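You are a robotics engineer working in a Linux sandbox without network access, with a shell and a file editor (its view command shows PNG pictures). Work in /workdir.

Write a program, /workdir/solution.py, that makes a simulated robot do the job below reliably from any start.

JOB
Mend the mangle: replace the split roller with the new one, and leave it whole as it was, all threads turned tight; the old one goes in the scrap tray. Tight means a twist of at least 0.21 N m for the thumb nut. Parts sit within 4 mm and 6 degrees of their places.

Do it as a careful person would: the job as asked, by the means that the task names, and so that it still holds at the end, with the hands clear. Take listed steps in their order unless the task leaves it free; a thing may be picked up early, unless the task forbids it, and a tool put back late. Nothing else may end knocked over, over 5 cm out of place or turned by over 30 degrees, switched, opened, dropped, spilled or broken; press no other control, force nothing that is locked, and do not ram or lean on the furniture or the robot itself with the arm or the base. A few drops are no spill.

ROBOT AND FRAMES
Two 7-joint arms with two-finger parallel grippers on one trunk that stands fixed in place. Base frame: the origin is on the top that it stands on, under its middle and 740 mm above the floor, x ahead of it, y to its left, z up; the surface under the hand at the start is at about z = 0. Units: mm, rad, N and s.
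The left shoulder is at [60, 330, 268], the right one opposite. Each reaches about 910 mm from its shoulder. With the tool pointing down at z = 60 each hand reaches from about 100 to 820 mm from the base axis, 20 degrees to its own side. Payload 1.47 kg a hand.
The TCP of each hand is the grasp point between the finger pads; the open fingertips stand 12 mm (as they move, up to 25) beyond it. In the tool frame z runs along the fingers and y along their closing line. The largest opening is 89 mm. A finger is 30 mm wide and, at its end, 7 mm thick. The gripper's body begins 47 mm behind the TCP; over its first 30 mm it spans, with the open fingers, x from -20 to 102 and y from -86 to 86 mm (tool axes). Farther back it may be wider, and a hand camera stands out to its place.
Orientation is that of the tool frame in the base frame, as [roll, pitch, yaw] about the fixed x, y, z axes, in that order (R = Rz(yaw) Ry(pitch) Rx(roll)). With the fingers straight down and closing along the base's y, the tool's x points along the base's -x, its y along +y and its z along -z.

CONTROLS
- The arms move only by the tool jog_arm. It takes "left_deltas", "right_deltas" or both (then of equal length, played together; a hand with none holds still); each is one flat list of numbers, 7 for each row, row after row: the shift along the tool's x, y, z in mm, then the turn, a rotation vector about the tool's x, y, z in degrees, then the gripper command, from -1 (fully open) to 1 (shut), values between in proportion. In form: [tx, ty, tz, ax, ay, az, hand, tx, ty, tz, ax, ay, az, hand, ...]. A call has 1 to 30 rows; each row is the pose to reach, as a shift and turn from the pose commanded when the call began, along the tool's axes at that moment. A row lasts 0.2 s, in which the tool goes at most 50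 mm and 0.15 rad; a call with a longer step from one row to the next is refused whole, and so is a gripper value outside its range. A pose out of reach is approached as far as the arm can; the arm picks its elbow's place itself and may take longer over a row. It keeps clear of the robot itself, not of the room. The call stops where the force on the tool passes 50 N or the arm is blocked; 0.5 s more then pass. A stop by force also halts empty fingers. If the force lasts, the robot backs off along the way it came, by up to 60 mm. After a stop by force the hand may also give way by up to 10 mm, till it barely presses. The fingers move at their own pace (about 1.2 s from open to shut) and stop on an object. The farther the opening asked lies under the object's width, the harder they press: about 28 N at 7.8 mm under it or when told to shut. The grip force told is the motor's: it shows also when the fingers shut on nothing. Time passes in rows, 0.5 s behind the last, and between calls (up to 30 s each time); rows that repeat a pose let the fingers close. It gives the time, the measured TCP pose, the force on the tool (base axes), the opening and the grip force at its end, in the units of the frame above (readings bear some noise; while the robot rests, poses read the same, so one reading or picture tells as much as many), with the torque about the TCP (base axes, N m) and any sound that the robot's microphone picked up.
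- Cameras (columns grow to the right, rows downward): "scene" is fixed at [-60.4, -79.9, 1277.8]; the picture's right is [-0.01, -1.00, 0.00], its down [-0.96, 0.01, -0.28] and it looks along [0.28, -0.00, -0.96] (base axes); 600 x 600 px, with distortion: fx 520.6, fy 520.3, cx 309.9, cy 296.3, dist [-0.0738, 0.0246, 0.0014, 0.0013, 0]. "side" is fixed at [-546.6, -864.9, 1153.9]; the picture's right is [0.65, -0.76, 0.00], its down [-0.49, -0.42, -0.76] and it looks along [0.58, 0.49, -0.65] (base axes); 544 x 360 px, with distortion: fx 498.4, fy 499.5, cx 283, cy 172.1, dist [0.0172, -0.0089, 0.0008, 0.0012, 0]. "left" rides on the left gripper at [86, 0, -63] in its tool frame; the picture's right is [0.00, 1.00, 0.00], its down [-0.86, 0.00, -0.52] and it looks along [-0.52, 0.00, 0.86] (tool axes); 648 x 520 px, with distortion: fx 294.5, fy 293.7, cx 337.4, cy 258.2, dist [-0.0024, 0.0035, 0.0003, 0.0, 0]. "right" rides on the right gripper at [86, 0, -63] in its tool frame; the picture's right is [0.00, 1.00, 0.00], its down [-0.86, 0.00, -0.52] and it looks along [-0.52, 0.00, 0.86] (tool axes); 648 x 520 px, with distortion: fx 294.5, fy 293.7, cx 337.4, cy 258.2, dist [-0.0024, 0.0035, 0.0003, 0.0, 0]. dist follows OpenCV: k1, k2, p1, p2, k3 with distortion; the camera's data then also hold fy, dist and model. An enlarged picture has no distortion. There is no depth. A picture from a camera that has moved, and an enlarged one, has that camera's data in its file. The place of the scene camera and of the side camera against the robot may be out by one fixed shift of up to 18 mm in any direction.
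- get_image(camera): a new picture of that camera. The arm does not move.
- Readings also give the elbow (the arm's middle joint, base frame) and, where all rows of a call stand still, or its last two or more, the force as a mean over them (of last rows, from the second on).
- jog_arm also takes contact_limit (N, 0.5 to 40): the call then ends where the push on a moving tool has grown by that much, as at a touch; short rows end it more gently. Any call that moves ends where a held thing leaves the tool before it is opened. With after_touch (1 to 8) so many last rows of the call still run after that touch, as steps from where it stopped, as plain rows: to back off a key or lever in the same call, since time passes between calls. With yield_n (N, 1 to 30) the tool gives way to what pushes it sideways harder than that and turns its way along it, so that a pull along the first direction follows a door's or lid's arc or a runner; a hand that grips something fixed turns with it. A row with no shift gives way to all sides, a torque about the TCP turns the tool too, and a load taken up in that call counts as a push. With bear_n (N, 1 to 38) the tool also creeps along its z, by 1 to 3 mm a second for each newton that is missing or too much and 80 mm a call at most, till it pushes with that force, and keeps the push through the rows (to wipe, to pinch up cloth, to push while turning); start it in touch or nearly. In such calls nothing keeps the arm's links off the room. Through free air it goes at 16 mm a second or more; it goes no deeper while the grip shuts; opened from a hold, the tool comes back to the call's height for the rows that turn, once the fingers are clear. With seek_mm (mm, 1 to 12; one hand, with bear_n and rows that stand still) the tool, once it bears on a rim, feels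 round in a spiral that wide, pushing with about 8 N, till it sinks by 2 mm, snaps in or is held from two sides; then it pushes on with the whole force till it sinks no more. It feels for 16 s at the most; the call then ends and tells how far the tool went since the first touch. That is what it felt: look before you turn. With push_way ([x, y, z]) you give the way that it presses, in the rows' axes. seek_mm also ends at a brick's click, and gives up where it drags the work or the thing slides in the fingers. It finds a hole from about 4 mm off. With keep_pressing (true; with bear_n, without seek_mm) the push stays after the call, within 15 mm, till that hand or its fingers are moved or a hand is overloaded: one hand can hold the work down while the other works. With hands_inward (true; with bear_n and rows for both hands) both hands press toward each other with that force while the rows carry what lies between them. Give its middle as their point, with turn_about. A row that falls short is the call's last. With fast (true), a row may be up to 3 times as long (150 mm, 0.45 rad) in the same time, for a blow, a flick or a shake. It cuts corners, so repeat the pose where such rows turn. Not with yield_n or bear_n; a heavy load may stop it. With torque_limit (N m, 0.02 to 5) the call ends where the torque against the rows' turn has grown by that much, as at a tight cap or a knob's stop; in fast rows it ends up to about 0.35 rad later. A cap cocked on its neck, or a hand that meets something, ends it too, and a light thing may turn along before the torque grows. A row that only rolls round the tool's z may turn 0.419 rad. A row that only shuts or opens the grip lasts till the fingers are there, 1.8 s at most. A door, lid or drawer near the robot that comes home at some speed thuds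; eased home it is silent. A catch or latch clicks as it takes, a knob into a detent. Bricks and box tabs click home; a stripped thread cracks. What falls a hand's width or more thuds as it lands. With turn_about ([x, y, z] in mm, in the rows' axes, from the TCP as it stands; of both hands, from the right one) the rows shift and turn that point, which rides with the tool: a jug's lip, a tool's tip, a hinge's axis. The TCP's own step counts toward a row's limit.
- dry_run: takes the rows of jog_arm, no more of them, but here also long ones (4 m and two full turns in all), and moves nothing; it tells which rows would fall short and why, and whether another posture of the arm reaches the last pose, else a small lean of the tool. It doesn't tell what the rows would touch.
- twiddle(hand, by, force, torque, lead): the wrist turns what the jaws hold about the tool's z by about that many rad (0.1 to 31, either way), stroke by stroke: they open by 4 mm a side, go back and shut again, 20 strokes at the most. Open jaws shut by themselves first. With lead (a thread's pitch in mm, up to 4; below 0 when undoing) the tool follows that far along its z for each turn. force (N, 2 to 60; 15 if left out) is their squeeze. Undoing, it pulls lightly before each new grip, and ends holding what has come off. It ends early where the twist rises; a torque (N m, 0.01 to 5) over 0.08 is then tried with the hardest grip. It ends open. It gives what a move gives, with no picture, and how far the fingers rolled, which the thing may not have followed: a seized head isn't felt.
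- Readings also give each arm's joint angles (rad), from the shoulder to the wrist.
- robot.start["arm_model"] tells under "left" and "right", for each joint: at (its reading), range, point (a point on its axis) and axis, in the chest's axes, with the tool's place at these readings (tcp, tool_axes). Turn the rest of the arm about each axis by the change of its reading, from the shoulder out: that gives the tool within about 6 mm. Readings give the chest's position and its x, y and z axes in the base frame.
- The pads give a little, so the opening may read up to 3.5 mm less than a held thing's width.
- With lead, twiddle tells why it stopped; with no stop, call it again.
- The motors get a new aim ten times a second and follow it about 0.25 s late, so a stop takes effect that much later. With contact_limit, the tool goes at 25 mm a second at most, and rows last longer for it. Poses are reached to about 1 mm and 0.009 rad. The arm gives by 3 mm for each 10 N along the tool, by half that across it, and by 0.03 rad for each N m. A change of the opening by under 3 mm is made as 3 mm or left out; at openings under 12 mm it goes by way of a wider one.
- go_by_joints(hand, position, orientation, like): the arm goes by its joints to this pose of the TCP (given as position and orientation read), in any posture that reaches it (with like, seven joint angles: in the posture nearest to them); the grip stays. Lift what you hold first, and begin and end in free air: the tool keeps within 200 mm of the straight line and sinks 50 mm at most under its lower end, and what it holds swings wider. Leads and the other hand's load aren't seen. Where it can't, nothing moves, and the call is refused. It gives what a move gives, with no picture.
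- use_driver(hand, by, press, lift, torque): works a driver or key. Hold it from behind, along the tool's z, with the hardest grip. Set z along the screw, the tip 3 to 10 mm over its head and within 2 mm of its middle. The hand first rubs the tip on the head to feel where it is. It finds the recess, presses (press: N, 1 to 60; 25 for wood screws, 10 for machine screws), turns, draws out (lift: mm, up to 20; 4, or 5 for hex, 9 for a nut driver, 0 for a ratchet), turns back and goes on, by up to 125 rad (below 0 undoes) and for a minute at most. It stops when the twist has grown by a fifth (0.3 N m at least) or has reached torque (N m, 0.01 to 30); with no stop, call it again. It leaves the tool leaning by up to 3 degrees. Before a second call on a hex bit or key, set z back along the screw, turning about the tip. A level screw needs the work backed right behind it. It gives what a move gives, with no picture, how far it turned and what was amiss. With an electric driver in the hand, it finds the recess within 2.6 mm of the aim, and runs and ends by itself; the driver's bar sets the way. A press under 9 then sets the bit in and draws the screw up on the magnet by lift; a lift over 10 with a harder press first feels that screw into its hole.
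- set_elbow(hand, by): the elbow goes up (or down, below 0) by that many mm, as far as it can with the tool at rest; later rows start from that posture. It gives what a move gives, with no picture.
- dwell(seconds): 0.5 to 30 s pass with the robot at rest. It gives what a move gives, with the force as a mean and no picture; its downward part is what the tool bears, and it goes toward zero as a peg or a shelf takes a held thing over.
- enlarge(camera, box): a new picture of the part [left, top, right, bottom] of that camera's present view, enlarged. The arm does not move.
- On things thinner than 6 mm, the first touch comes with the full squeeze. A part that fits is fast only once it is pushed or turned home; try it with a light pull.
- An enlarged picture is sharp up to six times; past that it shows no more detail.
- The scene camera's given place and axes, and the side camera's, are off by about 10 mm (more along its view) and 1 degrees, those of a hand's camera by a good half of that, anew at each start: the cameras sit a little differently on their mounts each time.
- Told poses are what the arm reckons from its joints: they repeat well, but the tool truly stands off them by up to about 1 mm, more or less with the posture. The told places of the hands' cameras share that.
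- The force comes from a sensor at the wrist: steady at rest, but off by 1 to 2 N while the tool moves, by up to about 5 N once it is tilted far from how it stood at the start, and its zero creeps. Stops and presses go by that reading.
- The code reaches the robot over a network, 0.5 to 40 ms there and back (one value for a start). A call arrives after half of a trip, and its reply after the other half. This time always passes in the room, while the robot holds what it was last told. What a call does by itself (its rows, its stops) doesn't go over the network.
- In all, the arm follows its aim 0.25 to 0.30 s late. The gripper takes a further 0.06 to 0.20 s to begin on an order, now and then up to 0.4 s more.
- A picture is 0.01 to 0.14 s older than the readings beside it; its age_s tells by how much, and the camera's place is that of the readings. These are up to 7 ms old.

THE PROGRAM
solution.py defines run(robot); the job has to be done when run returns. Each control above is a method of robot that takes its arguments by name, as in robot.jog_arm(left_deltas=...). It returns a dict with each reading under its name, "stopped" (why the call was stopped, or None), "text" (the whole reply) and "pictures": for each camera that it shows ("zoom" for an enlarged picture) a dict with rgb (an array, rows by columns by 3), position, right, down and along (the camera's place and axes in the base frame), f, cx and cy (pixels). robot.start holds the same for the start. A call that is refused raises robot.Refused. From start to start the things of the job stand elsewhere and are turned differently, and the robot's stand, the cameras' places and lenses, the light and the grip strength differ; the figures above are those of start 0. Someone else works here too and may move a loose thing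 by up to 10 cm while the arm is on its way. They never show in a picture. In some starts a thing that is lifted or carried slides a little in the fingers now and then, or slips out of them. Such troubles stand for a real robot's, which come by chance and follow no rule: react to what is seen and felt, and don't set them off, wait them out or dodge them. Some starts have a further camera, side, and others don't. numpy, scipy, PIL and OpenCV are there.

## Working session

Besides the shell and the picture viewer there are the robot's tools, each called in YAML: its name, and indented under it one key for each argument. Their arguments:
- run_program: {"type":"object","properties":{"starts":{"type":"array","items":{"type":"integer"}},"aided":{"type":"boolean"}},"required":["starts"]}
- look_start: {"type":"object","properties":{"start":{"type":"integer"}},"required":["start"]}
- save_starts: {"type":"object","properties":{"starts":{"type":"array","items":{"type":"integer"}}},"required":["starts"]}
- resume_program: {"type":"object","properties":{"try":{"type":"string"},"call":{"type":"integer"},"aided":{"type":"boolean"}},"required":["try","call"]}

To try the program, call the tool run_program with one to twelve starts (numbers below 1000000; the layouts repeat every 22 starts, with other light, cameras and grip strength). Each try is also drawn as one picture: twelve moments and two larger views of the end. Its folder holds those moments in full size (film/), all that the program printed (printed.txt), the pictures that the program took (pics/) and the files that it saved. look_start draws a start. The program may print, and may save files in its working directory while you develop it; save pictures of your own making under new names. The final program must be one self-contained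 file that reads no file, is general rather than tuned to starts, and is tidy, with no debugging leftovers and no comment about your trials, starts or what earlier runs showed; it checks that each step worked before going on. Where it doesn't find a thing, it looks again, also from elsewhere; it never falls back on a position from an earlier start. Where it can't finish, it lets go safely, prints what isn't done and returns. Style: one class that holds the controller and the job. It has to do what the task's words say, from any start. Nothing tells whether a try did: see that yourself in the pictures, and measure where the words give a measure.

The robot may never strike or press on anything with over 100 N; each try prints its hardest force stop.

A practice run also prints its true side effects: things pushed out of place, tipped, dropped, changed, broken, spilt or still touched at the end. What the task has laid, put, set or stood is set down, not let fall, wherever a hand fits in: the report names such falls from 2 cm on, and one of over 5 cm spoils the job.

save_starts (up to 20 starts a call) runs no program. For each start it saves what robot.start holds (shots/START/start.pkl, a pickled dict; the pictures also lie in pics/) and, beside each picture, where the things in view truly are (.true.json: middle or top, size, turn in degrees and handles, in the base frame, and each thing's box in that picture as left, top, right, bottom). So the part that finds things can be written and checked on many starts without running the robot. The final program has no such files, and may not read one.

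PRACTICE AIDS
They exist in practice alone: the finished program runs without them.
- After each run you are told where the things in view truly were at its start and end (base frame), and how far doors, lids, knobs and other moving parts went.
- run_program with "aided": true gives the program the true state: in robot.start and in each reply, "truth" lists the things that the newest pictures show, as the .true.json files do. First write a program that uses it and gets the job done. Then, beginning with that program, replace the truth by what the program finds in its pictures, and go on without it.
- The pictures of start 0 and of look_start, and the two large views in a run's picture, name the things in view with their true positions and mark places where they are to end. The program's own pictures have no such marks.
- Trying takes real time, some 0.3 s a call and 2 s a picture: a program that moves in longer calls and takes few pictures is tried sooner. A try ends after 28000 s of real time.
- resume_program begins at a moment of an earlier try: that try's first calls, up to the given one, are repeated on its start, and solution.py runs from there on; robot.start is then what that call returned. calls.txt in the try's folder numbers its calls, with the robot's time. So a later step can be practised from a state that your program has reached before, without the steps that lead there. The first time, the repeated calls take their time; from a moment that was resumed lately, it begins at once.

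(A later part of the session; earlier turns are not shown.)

```bash
cd /workdir; cat > dev/lg.sh <<'E'
#!/bin/bash
# lg.sh TRY FROM TO [grep -v pattern]
awk -v a=$2 -v b=$3 '/^[0-9]+ /{n=$1} n>=a && n<=b' /workdir/runs/$1*/log.txt | grep -v "truth\|dry_\|get_ \|fit fitted${4:+\|$4}" | sed -E 's/jog_ //; s/\[[-0-9., ]*\] (.*)->/\1->/; s/contact_limit/cl/; s/torque_limit/tl/; s/, /,/g; s/ +/ /g' | cut -c1-${W:-170}
E
chmod +x dev/lg.sh; dev/lg.sh 016 268 372 " fit \| mangle \|rise>move\|let_go"
```

```text
268 t508 L take>grip 1r -> [399.5,227.5,56.8] (-0.0 0.0 27.1) F[-0.66,-0.26,0.13] T[0.01,-0.08,0.0] w29.3 
270 t512 L carry>go 10r -> [178.8,174.7,309.7] (0.2 0.0 -1.6) F[-0.3,0.1,-1.4] T[-0.01,-0.05,0.0] w29.3 
272 t513 L feel_in>move 1r -> [180.9,174.7,312.0] (0.3 0.5 -1.5) F[-0.4,-0.3,-1.4] T[0.04,-0.06,-0.01] w29.3 
273 t514 L feel_in>move 4r -> [180.7,175.6,263.2] (0.3 0.4 -1.5) F[-0.5,0.0,-1.5] T[0.03,-0.07,-0.01] w29.3 
274 t516 L feel_in>lower 27r {'cl': 3} -> [180.1,174.6,251.5] (0.3 0.4 -1.5) F[-0.5,-0.2,-1.3] T[0.03,-0.08,-0.01] w29.3 STOP 8 
277 t520 L carry>go 3r -> [180.9,175.5,311.7] (0.3 1.0 -2.0) F[-0.63,-0.24,-1.31] T[0.02,-0.08,0.0] w29.3 
279 t521 L feel_in>move 1r -> [181.8,175.2,312.4] (0.3 1.0 -2.0) F[-0.5,-0.2,-1.6] T[0.04,-0.08,-0.01] w29.3 
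280 t522 L feel_in>move 4r -> [181.3,175.0,263.3] (0.3 1.0 -2.0) F[-0.7,-0.2,-1.1] T[0.03,-0.11,0.0] w29.3 
281 t524 L feel_in>lower 27r {'cl': 3} -> [180.5,174.5,251.2] (0.8 0.9 -2.0) F[-0.8,-0.2,-1.3] T[0.02,-0.08,-0.01] w29.3 STOP 8 
285 t527 L feel_in>move 1r -> [181.2,176.3,312.8] (0.8 0.9 -2.0) F[-0.7,0.0,-1.2] T[0.01,-0.11,-0.01] w29.3 
286 t528 L feel_in>move 4r -> [181.7,176.5,263.5] (0.8 0.9 -2.0) F[-0.7,-0.4,-1.1] T[0.06,-0.09,-0.01] w29.3 
287 t531 L feel_in>lower 27r {'cl': 3} -> [181.1,176.2,252.5] (0.8 0.9 -2.0) F[-0.6,-0.2,-1.3] T[0.03,-0.08,-0.01] w29.3 STOP 8 
291 t534 L feel_in>move 1r -> [181.5,173.3,312.1] (0.8 1.0 -2.0) F[-0.6,0.0,-1.2] T[0.0,-0.08,-0.01] w29.3 
292 t535 L feel_in>move 4r -> [181.0,174.0,264.1] (0.8 0.9 -2.0) F[-0.6,-0.2,-1.2] T[0.02,-0.08,-0.01] w29.3 
293 t537 L feel_in>lower 28r {'cl': 3} -> [180.8,173.5,251.9] (0.8 0.9 -2.0) F[-0.6,-0.2,-1.3] T[0.03,-0.08,-0.01] w29.3 STOP 8 
297 t540 L feel_in>move 1r -> [180.3,175.2,312.4] (0.8 0.9 -2.0) F[-0.7,-0.3,-1.2] T[0.05,-0.1,-0.01] w29.3 
298 t541 L feel_in>move 4r -> [180.0,175.4,262.9] (0.8 0.9 -2.0) F[-0.7,-0.3,-1.0] T[0.04,-0.1,0.0] w29.3 
299 t547 L feel_in>lower 27r {'cl': 3} -> [179.8,175.2,191.2] (0.8 0.9 -2.0) F[-1.0,0.0,0.7] T[0.01,-0.12,0.0] w29.3 STOP 27
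##### Done first bearing block
303 t554 L approach>go 15r -> [525.6,375.0,110.4] (-0.3 0.2 28.2) F[-0.4,-0.2,0.2] T[0.02,-0.06,-0.01] w26.8 
306 t555 L take>move 3r -> [472.1,346.8,68.0] (0.0 -0.1 28.2) F[-0.7,0.0,0.2] T[0.02,-0.1,-0.01] w26.8 
307 t557 L take>move 8r {'cl': 5} -> [472.5,347.1,30.8] (-0.0 -0.1 28.3) F[-0.5,-0.2,0.5] T[0.03,-0.08,-0.01] w26.8 
309 t559 L take>grip 1r -> [472.4,347.0,30.7] (-0.0 -0.1 28.2) F[-0.48,-0.13,0.6] T[0.11,-0.17,0.02] w14.7 
311 t563 L carry>go 12r -> [251.6,88.5,285.4] (0.2 0.0 88.3) F[-0.3,-0.3,-1.1] T[0.05,-0.04,-0.01] w14.7 
313 t564 L feel_in>move 2r -> [173.8,55.4,284.0] (0.4 -0.1 88.3) F[-0.5,-0.3,-1.4] T[0.06,-0.07,-0.01] w14.7 
314 t566 L feel_in>move 4r -> [175.2,55.2,235.7] (0.4 -0.1 88.3) F[-0.5,-0.3,-1.1] T[0.04,-0.08,-0.01] w14.7 
315 t569 L feel_in>lower 14r {'cl': 3} -> [175.3,54.9,209.0] (0.4 -0.2 88.4) F[-0.8,-0.1,0.7] T[0.06,-0.09,0.01] w14.7 STOP 14
##### Done leaf spring
319 t575 L approach>go 12r -> [498.0,191.7,106.6] (0.1 0.3 88.3) F[-0.5,0.0,0.7] T[0.01,-0.1,-0.02] w48.4 
322 t576 L take>move 2r -> [497.0,161.8,67.9] (-0.0 0.3 88.3) F[-0.6,-0.2,0.4] T[0.03,-0.1,-0.01] w48.4 
323 t578 L take>move 9r {'cl': 5} -> [496.5,162.3,26.6] (-0.0 0.3 88.3) F[-0.5,-0.2,0.4] T[0.04,-0.07,0.0] w48.4 
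325 t580 L take>grip 1r -> [496.2,162.4,26.3] (-0.0 0.2 88.3) F[-0.8,-0.25,0.79] T[-0.25,-0.07,-0.16] w36.1 
327 t584 L carry>go 10r -> [252.5,119.4,281.3] (0.1 -0.2 88.4) F[-0.5,-0.1,-1.0] T[0.07,-0.07,-0.01] w36.1 
329 t585 L feel_in>move 2r -> [175.8,86.3,280.2] (0.1 -0.1 88.3) F[-0.3,-0.1,-0.9] T[0.07,-0.04,-0.01] w36.1 
330 t586 L feel_in>move 2r -> [176.8,86.0,263.2] (0.1 -0.1 88.3) F[-0.5,0.0,-0.9] T[0.05,-0.07,0.0] w36.1 
331 t590 L feel_in>lower 17r {'cl': 3} -> [176.5,85.7,228.6] (0.0 0.2 88.3) F[-0.6,0.2,0.2] T[-0.16,-0.12,-0.01] w36.1 STOP 17
##### Done top bar
335 t595 L approach>go 9r -> [376.0,-12.8,108.2] (0.0 0.1 58.0) F[-0.6,-0.1,0.0] T[0.02,-0.1,-0.01] w42.5 
338 t596 L take>move 2r -> [375.7,-12.6,64.4] (0.1 0.1 58.0) F[-0.8,-0.5,-0.1] T[0.08,-0.1,-0.03] w42.5 
339 t598 L take>move 8r {'cl': 5} -> [375.7,-13.3,28.8] (0.1 0.1 58.5) F[-0.6,-0.2,0.0] T[0.04,-0.07,-0.01] w42.5 
341 t600 L take>grip 1r -> [375.8,-13.4,29.0] (-0.0 0.1 58.6) F[-0.5,-0.31,0.26] T[0.05,-0.07,-0.01] w28.8 
343 t604 L carry>go 9r -> [190.8,-65.6,281.4] (-0.1 -0.2 28.2) F[-0.5,-0.2,-0.4] T[0.03,-0.06,-0.01] w28.8 
345 t605 L feel_in>move 1r -> [191.3,-66.7,282.3] (0.6 0.0 28.2) F[-0.3,-0.4,-0.6] T[0.06,-0.04,-0.01] w28.8 
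346 t606 L feel_in>move 2r -> [192.0,-66.0,264.7] (0.1 -0.2 28.2) F[-0.7,-0.5,-0.5] T[0.07,-0.09,-0.01] w28.8 
347 t608 L feel_in>lower 10r {'cl': 3} -> [191.7,-65.5,252.9] (0.1 -0.2 28.2) F[-0.4,0.2,0.3] T[0.1,-0.04,-0.01] w28.8 STOP 8 
350 t613 L screw_on>stroke 13r {'tl': 0.1} -> [192.7,-65.8,252.2] (-0.1 0.0 124.8) F[0.7,3.0,0.9] T[0.01,-0.07,0.01] w28.8 
351 t621 L screw_on>stroke 30r {'tl': 0.1} -> [192.8,-66.5,251.6] (-0.2 -0.1 124.4) F[3.5,-0.9,0.0] T[-0.09,-0.18,0.0] w29.3 
352 t631 L screw_on>stroke 30r {'tl': 0.1} -> [192.9,-66.1,250.2] (-0.2 -0.3 124.7) F[1.4,2.4,1.0] T[-0.01,-0.08,0.02] w29.3 
353 t639 L screw_on>stroke 30r {'tl': 0.1} -> [192.9,-66.2,249.3] (-0.1 -0.3 124.5) F[2.0,-0.9,0.3] T[0.02,-0.17,0.02] w29.3 
354 t647 L screw_on>stroke 30r {'tl': 0.1} -> [192.5,-66.0,248.4] (-0.2 -0.2 124.4) F[1.0,2.4,1.0] T[0.04,-0.14,0.02] w29.3 
355 t655 L screw_on>stroke 30r {'tl': 0.1} -> [192.4,-65.8,247.7] (-0.1 -0.2 124.5) F[1.1,2.4,1.2] T[-0.02,-0.11,0.01] w29.3 
356 t663 L screw_on>stroke 30r {'tl': 0.1} -> [192.2,-65.7,246.8] (-0.4 0.2 -167.0) F[-0.6,0.5,1.0] T[0.1,-0.08,-0.15] w28.8 STOP 29 (left hand): the torque grew by the a
358 t664 L refit>screw_on 12r {'tl': 0.16} -> [192.2,-65.7,246.8] (-0.4 0.2 -168.4) F[-0.6,-0.7,0.4] T[0.1,-0.16,-0.13] w28.8 STOP 3 (left hand): the torque grew by the a
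360 t665 L refit>screw_on 12r {'tl': 0.18} -> [192.2,-65.7,246.8] (-0.4 0.2 -170.7) F[-0.4,-1.0,0.3] T[-0.06,-0.23,-0.19] w28.8 STOP 3 (left hand): the torque grew by the
362 t666 L refit>screw_on 12r {'tl': 0.12} -> [192.2,-65.6,246.8] (-0.3 0.2 -170.9) F[0.3,-2.6,0.1] T[0.26,-0.1,-0.13] w28.8 STOP 2 (left hand): the torque grew by the am
364 t666 L refit>screw_on 12r {'tl': 0.18} -> [192.2,-65.6,246.8] (-0.3 0.2 -172.0) F[-0.1,-2.2,0.3] T[0.0,-0.23,-0.21] w28.8 STOP 2 (left hand): the torque grew by the a
366 t667 L refit>screw_on 12r {'tl': 0.1} -> [192.2,-65.6,246.7] (-0.2 0.3 -172.2) F[0.4,-2.9,0.3] T[0.3,-0.12,-0.14] w28.8 STOP 2 (left hand): the torque grew by the amo
368 t668 L refit>screw_on 12r {'tl': 0.16999999999999998} -> [192.1,-65.6,246.7] (-0.2 0.3 -173.0) F[0.3,-3.1,0.4] T[0.16,-0.22,-0.22] w28.8 STOP 2 (left hand): the torqu
##### Trying again: the second thumb nut isn't tight.
371 t671 L back_off>grip 1r -> [191.7,-65.5,326.7] (-0.2 0.3 -172.4) F[-0.79,-0.44,0.12] T[0.06,-0.1,-0.01] w42.5 
```

```bash
cd /workdir; ls; wc -l src/*.py dev/*.py; cat src/00_head.py src/20_things.py
```

```text
dev
pics
runs
shots
solution.py
src
start0
summ.py
   108 src/00_head.py
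    79 src/10_solids.py
    88 src/20_things.py
   168 src/30_vision.py
    81 src/35_search.py
   169 src/40_arms.py
    87 src/50_grips.py
   811 src/60_mender.py
    51 dev/base.py
     5 dev/build.py
    14 dev/e1.py
     6 dev/e2.py
     4 dev/first.py
    80 dev/fitdims.py
    21 dev/kin0.py
    86 dev/log.py
    19 dev/mkresume.py
   286 dev/mock.py
    62 dev/models0.py
     9 dev/mont.py
  1591 dev/plain.py
    15 dev/reach.py
    42 dev/rec.py
    12 dev/state.py
     8 dev/t1.py
    15 dev/t2.py
    21 dev/t3.py
    38 dev/t4.py
    23 dev/t5.py
    10 dev/util.py
  4009 total
"""Mend the mangle: strip it from the top, change the split roller, build it up again.

Lengths are in mm and angles in rad. Poses are 4 x 4 matrices in the robot's base frame. Parts are found
by fitting their shapes to the edges in the hand cameras' pictures; the arms' ways are tried on a model
of the robot and the table before they are driven.
"""
import itertools
import math
from types import SimpleNamespace as Record

import cv2
import numpy as np
from scipy.optimize import least_squares
from scipy.spatial import ConvexHull
from scipy.spatial.transform import Rotation

DEG = math.pi / 180
HANDS = ("left", "right")
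UP = np.array([0.0, 0.0, 1.0])


# ---------------------------------------------------------------------------------------------- poses

def shift(x=0.0, y=0.0, z=0.0):
    pose = np.eye(4)
    pose[:3, 3] = x, y, z
    return pose


def turn(x=0.0, y=0.0, z=0.0):
    """Pose of a rotation vector."""
    pose = np.eye(4)
    pose[:3, :3] = cv2.Rodrigues(np.array([x, y, z], float))[0]
    return pose


def inverse(pose):
    back = np.eye(4)
    back[:3, :3] = pose[:3, :3].T
    back[:3, 3] = -pose[:3, :3].T @ pose[:3, 3]
    return back


def pose_of(six):
    return shift(*six[:3]) @ turn(*six[3:])


def six_of(pose):
    return np.concatenate([pose[:3, 3], Rotation.from_matrix(pose[:3, :3]).as_rotvec()])


def moved(pose, points):
    return np.asarray(points, float) @ pose[:3, :3].T + pose[:3, 3]


def raised(pose, by):
    return shift(z=by) @ pose


def heading(pose):
    return math.atan2(pose[1, 0], pose[0, 0])


def tilt(pose):
    return math.acos(np.clip(pose[2, 2], -1, 1))


def wrapped(angle):
    return (angle + math.pi) % (2 * math.pi) - math.pi


def upright(x, y, z, yaw):
    return shift(x, y, z) @ turn(z=yaw)


def hanging(x, y, z, yaw):
    """Tool pose with the fingers straight down and the camera's side towards the heading yaw."""
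    return upright(x, y, z, yaw) @ turn(x=math.pi)


def gap(a, b):
    """Distance and angle between two poses."""
    six = six_of(inverse(a) @ b)
    return np.linalg.norm(six[:3]), np.linalg.norm(six[3:])


def between(start, goal, share, turn_share):
    six = six_of(inverse(start) @ goal)
    return start @ pose_of(np.r_[six[:3] * share, six[3:] * turn_share])


def straight(start, goal, step=45.0):
    """Poses along the straight way from start to goal, each within one row of the one before."""
    six = six_of(inverse(start) @ goal)
    count = max(1, math.ceil(np.linalg.norm(six[:3]) / step), math.ceil(np.linalg.norm(six[3:]) / 0.14))
    return [start @ pose_of(six * (index + 1) / count) for index in range(count)]


def adjoint(pose):
    """Carries a small shift and turn from a pose's own axes into the axes that the pose is given in."""
    rotation = pose[:3, :3]
    return np.block([[rotation, cross_matrix(pose[:3, 3]) @ rotation], [np.zeros((3, 3)), rotation]])


def cross_matrix(v):
    return np.array([[0, -v[2], v[1]], [v[2], 0, -v[0]], [-v[1], v[0], 0]])


def frame_shape():
    """The mangle's frame with the crank roller: x runs along the rollers, the origin lies on the table."""
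    solids = [box((-140, 140), (-70, 70), (0, 12), "blue", ease=2.5), rod(22, (-99.7, 99.7), None, axis=0, at=(0, 85)),
              solid([(x, y, z) for x in (-112, 112) for y, z in ((-42, 39), (42, 39), (0, 56))], None)]
    for end in (1, -1):
        faces = (112 * end, 128 * end)
        solids.append(rod(2.95, (202, 234), None, at=(120 * end, 20 * end), sides=16))
        solids.append(solid([(x, y, z) for x in faces for y, z in ((-60, 12), (60, 12), (-42, 79), (42, 79))], "blue"))
        for side in (1, -1):
            cheek = [(x, side * y, z) for x in faces for y in (7, 33.5) for z in (110, 199)]
            top = [(x, side * y, 202) for x in (112.4 * end, 127.6 * end) for y in (8.8, 30)]
            haunch = [(x, side * y, z) for x in faces for y, z in ((7, 79), (42, 79), (33.5, 110), (7, 110))]
            solids += [solid(cheek + top, "blue"), solid(haunch, "blue")]
    return shape(solids, 4)


def spring_shape():
    stations = [0, 11, 28, 45, 62, 80, 104, 128]
    solids = [box((-11, 11), (-7.5, 7.5), (7.4, 22.5), ease=0.5)]
    for end, (inner, outer) in itertools.product((1, -1), zip(stations[1:], stations[2:])):
        thickness = 3 * (1 + (outer <= 80) + (outer <= 45))
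        solids.append(solid([(end * x, y, 12.5 * max(0, 1 - (x / 104) ** 2) + z)
                             for x in (inner, outer) for y in (-5.9, 5.9) for z in (0, thickness)]))
    return shape(solids, 2.5)


def finger_shape(opening):
    """What the fingers hide from the hand's camera, in the tool's frame."""
    half, tip = opening / 2, fingertip(opening)
    joints = ((16.5, -0.7, 8.5, -30, 1), (17, -0.7, 15, -62, -20), (20, -4, 30, -85, -48))
    fingers = [box((-x, x), (side * (half + inner), side * (half + outer)), (tip + back, tip + front))
               for x, inner, outer, back, front in joints for side in (1, -1)]
    return Record(solids=[*fingers, box((-20, 20), (-50, 50), (-60, -46))])


def fingertip(opening):
    """How far the fingertips stand beyond the TCP."""
    return math.sqrt(55 ** 2 - (opening / 2 - 9) ** 2) - 30


def kind_of(form, levels, repeat=math.pi, extra=(), tumbles=(), **facts):
    """A kind of thing. It is looked for in slices at the levels, and looks the same after a turn by repeat.
    The boxes round its bodies, and the extra ones, are what the arms keep clear of. Its rests are the poses in
    which it can lie on the table: upright, and after each of the tumbles (degrees about its x and y)."""
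    boxes = np.array([(body.corners.min(0), body.corners.max(0)) for body in (*form.solids, *extra)])
    turns = [turn(*np.radians(tumble)) for tumble in ((0, 0), *tumbles)]
    rests = [raised(pose, -moved(pose, form.corners)[:, 2].min()) for pose in turns]
    return Record(form=form, levels=levels, repeat=repeat, boxes=boxes, rests=rests, **facts)


# A part is gripped at its width, at the height pinch over its origin, which then lies depth beyond the TCP. The
# camera's side of the hand points to one of its headings. It enters the mangle with its origin at the height entry.
FRAME = kind_of(frame_shape(), (6, 150, 210), extra=[box((-205, 205), (-20, 20), (15, 105))])
NUT = kind_of(shape([rod(14.9, (5, 17)), rod(8.2, (0, 5))], 2, bores=[(0, 0, 17, 2.7)]), (11,), repeat=0,
              tumbles=((90, 0), (180, 0)), width=30, weight=0.6, pinch=11, depth=17, headings=(0,), along=0, entry=234, play=0.5)
BAR = kind_of(shape([box((-104, 104), (-18, 18), (0, 16), "wood", ease=1.75),
                     *(box((101.1 * end, 139 * end), (-33, 33), (0, 16), "wood") for end in (1, -1))],
                    3, bores=[(120, 20, 16, 3.55), (-120, -20, 16, 3.55)]), (8,),
              width=36, weight=1.6, pinch=8, depth=19, headings=(0, math.pi), along=32, entry=234, play=0.6)
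SPRING = kind_of(spring_shape(), (2, 8, 14),
                 width=15, weight=1.35, pinch=15, depth=16, headings=(0, math.pi), along=0, entry=202, play=1.2)
BLOCK = kind_of(shape([box((-9.1, 9.1), (-5.8, 5.8), (0, 43.8), ease=0.5), box((-14.4, -9.1), (-14.9, 14.9), (20, 44), ease=0.5),
                       box((9.1, 14.6), (-14.9, 14.9), (20, 52), ease=0.5)], 1.5), (10, 35), repeat=2 * math.pi,
                tumbles=((90, 0), (-90, 0), (0, 90), (0, -90), (0, -161.2)), width=29, weight=1.3, pinch=38, depth=18,
                headings=(math.pi / 2, -math.pi / 2), along=0, entry=202, play=1.2)
ROLLER = kind_of(shape([rod(22, (-99.7, 99.7), "pale", axis=0), rod(15.8, (-109.5, 109.5), None, axis=0),
                        rod(6.1, (-136, 136), None, axis=0, sides=16)], 4), (0,),
                 width=44, weight=6.0, pinch=0, depth=12, headings=(0, math.pi), along=0, entry=208, play=2.2)
TRAY = kind_of(shape([box((-155, 155), (-55, 55), (0, 4), "pale"),
                      *(box((-155, 155), (52 * side, 55 * side), (4, 30)) for side in (1, -1)),
                      *(box((152 * end, 155 * end), (-52, 52), (4, 30)) for end in (1, -1))], 5), (3,))
REST = kind_of(shape([box((-130, 130), (-30, 30), (0, 8), "wood"),
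                      *(box((114 * end, 126 * end), (-20, 20), (8, 37), "wood") for end in (1, -1))], 5), (6,))
LEAFLET = kind_of(shape([solid([(x, y + thick, z) for x in (-210, 210) for y, z in ((-96, 0), (84, 265)) for thick in (0, 12)],
                               "pale")], 8), (25, 130, 240), repeat=2 * math.pi)
LEAFLET.boxes = np.array([((-215, 0.68 * z - 102, 0), (215, 102, z + 45)) for z in range(0, 265, 45)])

STACK = (("first thumb nut", NUT, upright(120, 20, 218, 0)),
         ("second thumb nut", NUT, upright(-120, -20, 218, math.pi)),
         ("top bar", BAR, shift(z=202)),
         ("leaf spring", SPRING, shift(z=178)),
         ("first bearing block", BLOCK, shift(120, 0, 134)),
         ("second bearing block", BLOCK, upright(-120, 0, 134, math.pi)))
ROLLER_SEAT = shift(z=128.6)
TRAY_SEAT = shift(z=26)
THREAD_LENGTH, THREAD_PITCH, TIGHT_TWIST = 6.0, 1.0, 0.30
```

```bash
cd /workdir; sed -n 1,420p src/60_mender.py
```

```text
# ------------------------------------------------------------------------------------------------ job

class Mender:
    """Controller and job. A step that fails raises RuntimeError; the part is then taken up afresh."""

    def __init__(self, robot):
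        def thing(name, kind, seat=None, seated=False):
            return Record(name=name, kind=kind, pose=None, seat=seat, seated=seated, hand=None, held=None, refitted=False)

        self.robot, self.reply = robot, robot.start
        chest = shift(*self.reply["chest position"])
        chest[:3, :3] = Rotation.from_matrix(np.array(self.reply["chest axes"]).T).as_matrix()
        self.arms = {hand: arm_of(self.reply["arm_model"][hand], chest) for hand in HANDS}
        self.mast = np.array([ball for capsule in MAST_CAPSULES for ball in balls_along(*capsule)])
        self.openings = {hand: min(self.reply[hand + "_width"], 89.0) for hand in HANDS}
        self.waiting_poses = {hand: hanging(arm.shoulder[0] + 190, arm.shoulder[1] - 250 * arm.mirror, 450, -100 * DEG * arm.mirror)
                              for hand, arm in self.arms.items()}
        self.aims = {hand: self.tool(hand) for hand in HANDS}
        self.waiting = set()

        self.frame, self.tray = thing("mangle", FRAME), thing("scrap tray", TRAY)
        self.rest, self.leaflet = thing("roller rest", REST), thing("leaflet", LEAFLET)
        self.stack = [thing(name, kind, seat, True) for name, kind, seat in STACK]
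        self.old, self.new = thing("split roller", ROLLER, ROLLER_SEAT, True), thing("new roller", ROLLER, ROLLER_SEAT)
        self.things = [self.frame, self.tray, self.rest, self.leaflet, *self.stack, self.old, self.new]

        # A Kalman filter keeps how each camera sits on its mount and where the mangle stands.
        self.mounts = {hand: inverse(self.tool(hand)) @ camera_of(self.reply["pictures"][hand]) for hand in HANDS}
        self.doubt = np.diag(np.square(([5] * 3 + [0.01] * 3) * 2 + [30, 30, 0.5, 0.001, 0.001, 0.1]))
        self.grid = grid_of(np.arange(-200, 1100, 6), np.arange(-900, 900, 6))
        self.bare = np.zeros(self.grid.shape[:2], bool)
        self.shunned = []

    # ------------------------------------------------------------------------------------ readings

    def tool(self, hand):
        pose = shift(*self.reply[hand + "_position"])
        pose[:3, :3] = Rotation.from_euler("xyz", self.reply[hand + "_orientation"]).as_matrix()
        return pose

    def angles(self, hand):
        return np.array(self.reply[hand + "_joint angles"])

    def force(self, hand):
        return np.array(self.reply.get(hand + "_mean force", self.reply[hand + "_force"]))

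    def load(self, hand):
        return next((thing for thing in self.things if thing.hand == hand), None)

    def check_load(self, hand):
        """A held part goes with its hand, unless the fingers have closed past it."""
        part = self.load(hand)
        if part and not part.seated:
            part.pose = self.tool(hand) @ part.held
            if self.reply[hand + "_width"] < part.kind.width - 6:
                part.hand, part.pose = None, upright(*part.pose[:2, 3], 0, heading(part.pose)) @ part.kind.rests[0]
                raise RuntimeError(f"the {part.name} has slipped out of the fingers")

    # -------------------------------------------------------------------------------------- moving

    @staticmethod
    def deltas(hand, rows):
        """Rows of shift, turn and opening, as the robot takes them."""
        rows = np.array(rows, float)
        return {hand + "_deltas": np.c_[rows[:, :3], rows[:, 3:6] / DEG, 1 - rows[:, 6] / 44.5].ravel().tolist()}

    def rows_to(self, hand, poses):
        back, rows = inverse(self.aims[hand]), []
        for pose in poses:
            six = six_of(back @ pose)
            if rows and np.linalg.norm(six[3:] - rows[-1][3:6]) > math.pi:
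                six[3:] *= 1 - 2 * math.pi / np.linalg.norm(six[3:])
            rows.append([*six, self.openings[hand]])
        return rows

    def jog(self, hand, rows, **limit):
        """Drive rows; tells whether the limit on force or torque ended them. Rows count from the pose last commanded,
        round which the readings scatter, so that pose is reckoned from the rows and only drawn towards the readings."""
        self.waiting.discard(hand)
        self.openings[hand] = rows[-1][6]
        self.reply = self.robot.jog_arm(**self.deltas(hand, rows), **limit)
        reckoned, tool = self.aims[hand] @ pose_of(rows[-1][:6]), self.tool(hand)
        distance, angle = gap(reckoned, tool)
        lost = self.reply["stopped"] or distance > 4 or angle > 0.03
        self.aims[hand] = tool if lost else between(reckoned, tool, min(0.7, 0.25 + np.linalg.norm(rows[-1][:3]) / 500), 0.2)
        self.check_load(hand)
        if self.reply["stopped"] and not limit:
            raise RuntimeError(f"the {hand} arm was stopped: {self.reply['stopped']}")
        return bool(self.reply["stopped"])

    def drive(self, hand, poses, **limit):
        for first in range(0, len(poses), 30):
            if self.jog(hand, self.rows_to(hand, poses[first:first + 30]), **limit):
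                return True
            if gap(self.tool(hand), poses[first:first + 30][-1])[0] > 9:
                raise RuntimeError(f"the {hand} arm fell short of its way")
        return False

    def in_reach(self, hand, rows):
        return "fall short" not in self.robot.dry_run(**self.deltas(hand, rows))["text"]

    def move(self, hand, *goals, step=45.0, **limit):
        """Drive straight from pose to pose."""
        return self.drive(hand, [pose for a, b in zip((self.aims[hand], *goals), goals) for pose in straight(a, b, step)], **limit)

    def rise(self, hand, by, **how):
        return self.move(hand, raised(self.aims[hand], by), **how)

    def grip(self, hand, opening):
        self.jog(hand, [[0, 0, 0, 0, 0, 0, opening]])

    def give_way(self, hand, free):
        """Follow the push of a gripped part that is held fast, along the closing line, till none is left."""
        for _ in range(3):
            push = (self.force(hand) - free) @ self.tool(hand)[:3, 1]
            if abs(push) < 2.5:
                return
            self.jog(hand, [[0, np.clip(0.2 * push, -3, 3), 0, 0, 0, 0, 0]] * 2)

    def lower(self, hand, goal, beyond=2.5):
        """Feel straight down to a little beyond the goal, slowly at both ends. Gives the height over the goal at
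        which something was touched, or None."""
        height = self.aims[hand][2, 3] - goal[2, 3]
        heights = [height]
        while heights[-1] > -beyond:
            heights.append(max(-beyond, heights[-1] - (1.5 if heights[-1] > height - 6 or heights[-1] < 6 else 3.5)))
        if self.drive(hand, [raised(goal, by) for by in heights[1:]], contact_limit=3):
            return self.tool(hand)[2, 3] - goal[2, 3]
        return None

    # ------------------------------------------------------------------------------------ planning

    def fixed_balls(self, hand, planned=False):
        """The mast and the other arm, as it stands or as it will wait."""
        other = HANDS[1 - HANDS.index(hand)]
        angles = self.angles(other)
        if planned and other not in self.waiting:
            angles = postures(self.arms[other], [self.waiting_poses[other]], 0)[0][0]
        balls = arm_balls(self.arms[other], angles, hand_balls(self.openings[other]))
        return np.r_[balls.centres, self.mast[:, :3]], np.r_[balls.radii, self.mast[:, 3]]

    def clearance(self, hand, angles, opening, ignore=None, laden=False, planned=False):
        """For rows of joint angles: the room round the hand and its load, and that round the arm and to the robot."""
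        carried, part = hand_balls(opening), self.load(hand)
        if laden and part:
            points = part.kind.form.points[::1 + len(part.kind.form.points) // 40]
            carried = np.r_[carried, np.c_[moved(part.held, points), np.ones(len(points))]]
        balls = arm_balls(self.arms[hand], angles, carried)
        room = balls.centres[..., 2] - balls.radii
        for thing in self.things:
            if thing.pose is not None and thing.hand is None and thing is not ignore:
                room = np.minimum(room, room_to_boxes(balls.centres, balls.radii, thing.kind.boxes, thing.pose))
        moving, outer, inner = balls.links > 0, balls.links > 4, balls.links < 2
        to_others = room_to_balls(balls.centres[..., moving, :], balls.radii[moving], *self.fixed_balls(hand, planned))
        to_itself = room_to_balls(balls.centres[..., outer, :], balls.radii[outer], balls.centres[..., inner, :], balls.radii[inner])
        to_things = room[..., moving & (balls.links < 6)].min(-1) - 5
        return room[..., balls.links == 6].min(-1), np.minimum(to_things, np.minimum(to_others, to_itself))

    def handiness(self, hand, chains, opening, ignore=None):
        """What it costs a hand to take up all poses of each chain; endless where it can't."""
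        arm, chains = self.arms[hand], np.array(chains)
        costs = np.full(len(chains), np.inf)
        for swivel in SWIVELS:
            wanting = np.flatnonzero(costs > 1.5)
            if len(wanting):
                angles, reached = postures(arm, chains[wanting].reshape(-1, 4, 4), swivel)
                reached = reached.reshape(len(wanting), -1).all(1)
                wanting, angles = wanting[reached], angles.reshape(len(wanting), -1, 7)[reached]
            if len(wanting):
                at_hand, at_arm = self.clearance(hand, angles, opening, ignore, planned=True)
                cost = (awkwardness(arm, angles) + crowding(at_hand - 0.5, 2) + crowding(at_arm, 25)).max(1)
                costs[wanting] = np.minimum(costs[wanting], cost)
        return costs

    def path_costs(self, hand, starts, paths, then, opening, ignore):
        """What it costs to drive each path and after it the poses then; also the joint angles at the paths' ends."""
        arm = self.arms[hand]
        angles, reached = follow(arm, starts, paths)
        costs = np.where(reached.all(1), 0.2 * np.array([len(path) for path in paths]), np.inf)
        going = np.flatnonzero(reached.all(1))
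        if len(going):
            at_hand, at_arm = self.clearance(hand, angles[going], opening, laden=True)
            now_hand, now_arm = self.clearance(hand, self.angles(hand)[None], opening, laden=True)
            costs[going] += crowding(at_hand.min(1) - min(10, now_hand[0] - 3), 20) + crowding(at_arm.min(1) - min(0, now_arm[0] - 3), 25)
            costs[going] += awkwardness(arm, angles[going]).max(1) / 2 + awkwardness(arm, angles[going, -1])
        going = np.flatnonzero(np.isfinite(costs))
        if len(going) and len(then):
            later, reached = follow(arm, angles[going, -1], [then] * len(going))
            at_arm = self.clearance(hand, later, opening, ignore)[1]
            costs[going] += np.where(reached.all(1), crowding(at_arm.min(1), 25) + awkwardness(arm, later).max(1), np.inf)
        return costs

    def go(self, hand, goal, then=(), ignore=None):
        """Take a hand to a pose, in a posture from which it can go on through the poses then. Tells if there is a way."""
        other = HANDS[1 - HANDS.index(hand)]
        if goal is not self.waiting_poses[hand]:
            self.step_aside(other)
        arm, start, part = self.arms[hand], self.aims[hand], self.load(hand)
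        opening = part.kind.width if part else self.openings[hand]
        then = [pose for a, b in zip([goal, *then], then) for pose in straight(a, b, 35)]
        paths = routes(arm, start, goal)
        costs = self.path_costs(hand, self.angles(hand), paths, then, opening, ignore)
        if costs.min() > 0.2 * len(paths[costs.argmin()]) + 3 and self.go_round(hand, goal, then, opening, ignore, costs.min()):
            return True
        if np.isfinite(costs.min()):
            self.drive(hand, [*paths[costs.argmin()], goal])
        return bool(np.isfinite(costs.min()))

    def go_round(self, hand, goal, then, opening, ignore, to_beat):
        """Change the arm's posture by its joints high over the table and go on from there, if that costs less."""
        arm, start = self.arms[hand], self.aims[hand]
        height = 440 if self.load(hand) else 370

        def over(pose):
            offset = pose[:2, 3] - arm.shoulder[:2]
            offset *= np.clip(np.linalg.norm(offset), 220, 520) / np.linalg.norm(offset)
            return upright(*arm.shoulder[:2] + offset, max(height, pose[2, 3]), 0) @ shift(*-pose[:3, 3]) @ pose

        ups, downs = (sorted(routes(arm, a, b), key=len)[:4] for a, b in ((start, over(start)), (over(goal), goal)))
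        rises = self.path_costs(hand, self.angles(hand), ups, (), opening, None)
        up = ups[rises.argmin()]
        before = follow(arm, self.angles(hand), [up])[0][0, -1]
        likes = np.array([postures(arm, [over(goal)], swivel)[0][0] for swivel in SWIVELS])
        at_hand, at_arm = self.clearance(hand, np.linspace(before, likes, 16), opening, laden=True)
        costs = np.array([self.path_costs(hand, likes, [[over(goal), *down]] * len(likes), then, opening, ignore) for down in downs])
        costs += crowding(at_hand.min(0) - 20, 30) + crowding(at_arm.min(0), 25) + 0.2 * len(up) + 4
        if not (np.isfinite(rises.min()) and costs.min() < to_beat):
            return False
        way, posture = np.unravel_index(costs.argmin(), costs.shape)
        self.drive(hand, up)
        try:
            self.reply = self.robot.go_by_joints(hand=hand, position=over(goal)[:3, 3].tolist(), like=likes[posture].tolist(),
                                                 orientation=Rotation.from_matrix(goal[:3, :3]).as_euler("xyz").tolist())
        except self.robot.Refused as refusal:
            raise RuntimeError(f"the {hand} arm can't change its posture: {refusal}") from refusal
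        self.aims[hand] = self.tool(hand)
        self.check_load(hand)
        if gap(self.tool(hand), over(goal))[0] > 9:
            raise RuntimeError(f"the {hand} arm was stopped as it changed its posture")
        self.drive(hand, [*downs[way], goal])
        return True

    def step_aside(self, hand):
        """Take a hand out to its own side, clear of the other one's work."""
        if hand not in self.waiting:
            if not self.go(hand, self.waiting_poses[hand]):
                raise RuntimeError(f"the {hand} arm finds no way aside")
            self.waiting.add(hand)

    def start_cost(self, hand, goal):
        """About the seconds that a hand needs to get to a pose, with those for the other one to step aside."""
        others_busy = any(other not in self.waiting for other in HANDS if other != hand)
        shunned = sum(30 for who, pose in self.shunned if who == hand and gap(pose, goal)[0] < 40 and gap(pose, goal)[1] < 0.2)
        return travel_time(self.tool(hand), goal) + 4 * others_busy + shunned

    # ------------------------------------------------------------------------------------- looking

    def view(self, hand, reply):
        """The hand camera's picture in a reply, with what of the robot may be in it."""
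        view = view_of(reply["pictures"][hand])
        view.hand, view.tool, view.colours = hand, self.tool(hand), colour_masks(view)
        view.pose = view.tool @ self.mounts[hand]
        view.covers = [(finger_shape(np.clip(self.reply[hand + "_width"], 0, 89)), self.tool(hand))]
        own, (centres, radii) = arm_balls(self.arms[hand], self.angles(hand), np.zeros((0, 4))), self.fixed_balls(hand)
        view.balls = Record(centres=np.r_[own.centres[own.links < 4], centres], radii=np.r_[own.radii[own.links < 4], radii])
        return view

    def look(self, hand):
        return self.view(hand, self.robot.get_image(camera=hand))

    def look_at(self, target, hands, earlier=(), height=370):
        """A view of a point from a handy place, from another side than the earlier views; None if there is none."""
        choices = []
        for hand in hands:
            poses = [viewpoint(target, yaw, height) for yaw in np.arange(12) * 30 * DEG]
            for pose, cost in zip(poses, self.handiness(hand, [[pose] for pose in poses], self.openings[hand])):
                alike = sum(max(0.0, pose[:3, 1] @ view.pose[:3, 0] + 0.3) for view in earlier)
                choices.append((cost + self.start_cost(hand, pose) + 8 * alike, hand, pose))
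        for cost, hand, pose in sorted(choices, key=lambda choice: choice[0])[:4]:
            if np.isfinite(cost) and self.go(hand, pose):
                return self.look(hand)
        return None

    def shapes_but(self, thing):
        """The shape that is fitted for a thing, and the other things as (shape, pose)."""
        own = [part for part in self.things if thing is self.frame and part.seated and (part.kind is BAR or not part.refitted)]
        others = [(other.kind.form, other.pose) for other in self.things
                  if other.pose is not None and other is not thing and not any(other is part for part in own)]
        return joined([(thing.kind.form, np.eye(4)), *((part.kind.form, part.seat) for part in own)]), others

    def put_mangle(self, pose):
        self.frame.pose = pose
        for part in self.things:
            if part.seated:
                part.pose = pose @ part.seat

    def find(self, thing, views, radius=None):
        """Look for a thing in views, all over the table or within a radius of its last place. Tells if it was found."""
        kind, (form, others) = thing.kind, self.shapes_but(thing)
        covering = [(other, pose) for other, pose in others if other is not TRAY.form and other is not REST.form]
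        masks = [unhidden(view, covering) for view in views]
        grid, allowed = self.grid, self.table(views)
        if radius:
            steps = np.arange(-radius, radius + 1, 6 if is_long(kind) else 3)
            grid = grid_of(thing.pose[0, 3] + steps, thing.pose[1, 3] + steps)
            allowed = np.ones(grid.shape[:2], bool)
        spread = [8, 8, 0, 0, 0, 0.06] if is_long(kind) else [3, 3, 0, 0, 0, 0.25]
        if kind is ROLLER:
            spread = [8, 6, 6, 0.001, 0.05, 0.06]
        elif kind is FRAME or kind is LEAFLET:
            spread = [15, 15, 6, 0.012, 0.012, 0.08]

        def guesses():
            if radius:
                yield [thing.pose]
            for rest in kind.rests:
                poses = [pose for _, pose in likely_poses(views, masks, kind, form, raised(rest, 8 * (kind is ROLLER)), grid, allowed)]
                yield poses + [pose @ turn(z=math.pi) for pose in poses if kind is BLOCK and tilt(rest) < 2]

        def fitted(guess):
            def worth(view):
                return len(visible_edges(view, form, guess, others).index) / np.linalg.norm(view.pose[:3, 3] - guess[:3, 3])

            pivot = upright(*guess[:3, 3], heading(guess))
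            fit = fit_pose(sorted(views, key=worth)[-1 if kind is FRAME else -2:], form, guess, spread, pivot, others)
            fit.merit = fit.share * min(1.0, fit.count / 60)
            return fit

        best = Record(merit=0.0)
        for number, poses in enumerate(guesses()):
            for fit in map(fitted, poses):
                if fit.merit > best.merit + 0.03:
                    best = fit
            if number >= bool(radius) and best.merit > 0.8:
                break
        if best.merit < (0.35 if kind is LEAFLET else 0.55 if is_long(kind) else 0.62):
            return False
        pose = best.pose
        if kind.repeat == math.pi and thing.pose is not None and pose[:3, 0] @ thing.pose[:3, 0] < 0:
            pose = pose @ turn(z=math.pi)
        if thing is self.frame:
            self.doubt[[12, 13, 17], [12, 13, 17]] += np.square([8, 8, 0.03])
            self.put_mangle(upright(*pose[:2, 3], 0, heading(pose)))
        else:
            thing.pose = pose
        return True

    def table(self, views):
        """The cells of the grid within the outline of the table, as far as it has been seen."""
        bare = self.bare | self.bare_in(views)
        outline = np.zeros(bare.shape, np.uint8)
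        if bare.any():
            cv2.fillConvexPoly(outline, cv2.convexHull(cv2.findNonZero(bare.astype(np.uint8))), 1)
        return outline > 0

    def bare_in(self, views):
        hits = colour_counts(views, [unhidden(view, ()) for view in views], "table", self.grid)[1]
        return cv2.morphologyEx((hits > 0).astype(np.uint8), cv2.MORPH_OPEN, np.ones((7, 7))) > 0

    def seek(self, thing, views):
        """Find a thing in the views, or else from other sides of its last place and from all over the table."""
        if views and self.find(thing, views):
            return
        views = list(views)
        for _ in range(0 if thing.pose is None else 3):
            view = self.look_at(thing.pose[:3, 3] * (1, 1, 0), HANDS, views, 340)
            views += [view] * (view is not None)
            if view and self.find(thing, views, 260):
                return
        for target in ((420, 0), (330, -380), (330, 380), (150, 0), (750, 0), (100, -560), (100, 560)):
            view = self.look_at((*target, 0), HANDS, views[-1:], 430)
            views += [view] * (view is not None)
            if view and self.find(thing, views):
                return
        raise RuntimeError(f"the {thing.name} isn't to be seen")

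    def measure_mangle(self, view):
        """Where a view shows the mangle, or None. The fit also corrects the mount of the view's camera."""
        first = 6 * HANDS.index(view.hand)
        for searched in (False, True):
            if searched and not self.find(self.frame, [view], 160):
                return None
            pivot = self.frame.pose @ shift(z=180)
            lever, slopes = adjoint(inverse(pivot) @ view.pose), np.zeros((6, 18))
            slopes[:, first:first + 6], slopes[:, 12:] = -lever, np.eye(6)
            noise = lever @ np.diag(np.square([0.35] * 3 + [0.0012] * 3)) @ lever.T
            spread = np.sqrt(np.diag(slopes @ self.doubt @ slopes.T + noise)) + [2.5, 2.5, 0.5, 0.002, 0.002, 0.006]
            form, others = self.shapes_but(self.frame)
            fit = fit_pose([view], form, self.frame.pose, spread, pivot, others)
            if fit.share > (0.5 if searched else 0.62) and fit.count > 50:
                break
        else:
            return None
        miss = six_of(inverse(pivot) @ fit.pose @ shift(z=180))
        noise += np.linalg.inv(0.1 * fit.information + np.diag((3 * spread) ** -2.0))
        self.doubt[[12, 13, 17], [12, 13, 17]] += np.square([0.1, 0.1, 0.0005])
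        if miss @ np.linalg.solve(slopes @ self.doubt @ slopes.T + noise, miss) > 30:
            self.doubt[[12, 13, 17], [12, 13, 17]] += np.square([8, 8, 0.03])
        gain = self.doubt @ slopes.T @ np.linalg.inv(slopes @ self.doubt @ slopes.T + noise)
        change, seen = gain @ miss, inverse(view.pose) @ fit.pose
        self.doubt -= gain @ slopes @ self.doubt
        for hand, six in zip(HANDS, (change[:6], change[6:12])):
            self.mounts[hand] = self.mounts[hand] @ pose_of(six)
        self.put_mangle(pivot @ pose_of(change[12:]) @ shift(z=-180))
        view.pose = view.tool @ self.mounts[view.hand]
        return view.pose @ seen

    def measure(self, thing, view):
        """Where a view shows a thing that isn't held. If it doesn't, the thing is sought and None is given."""
        if thing is self.frame or thing.seated:
            seen = self.measure_mangle(view)
            if seen is not None:
                return seen @ thing.seat if thing.seated else seen
        elif self.find(thing, [view], 150):
            return thing.pose
        self.seek(self.frame if thing.seated else thing, [])
        return None

    def measure_load(self, part, view):
        """Find how a part lies in the fingers now."""
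```

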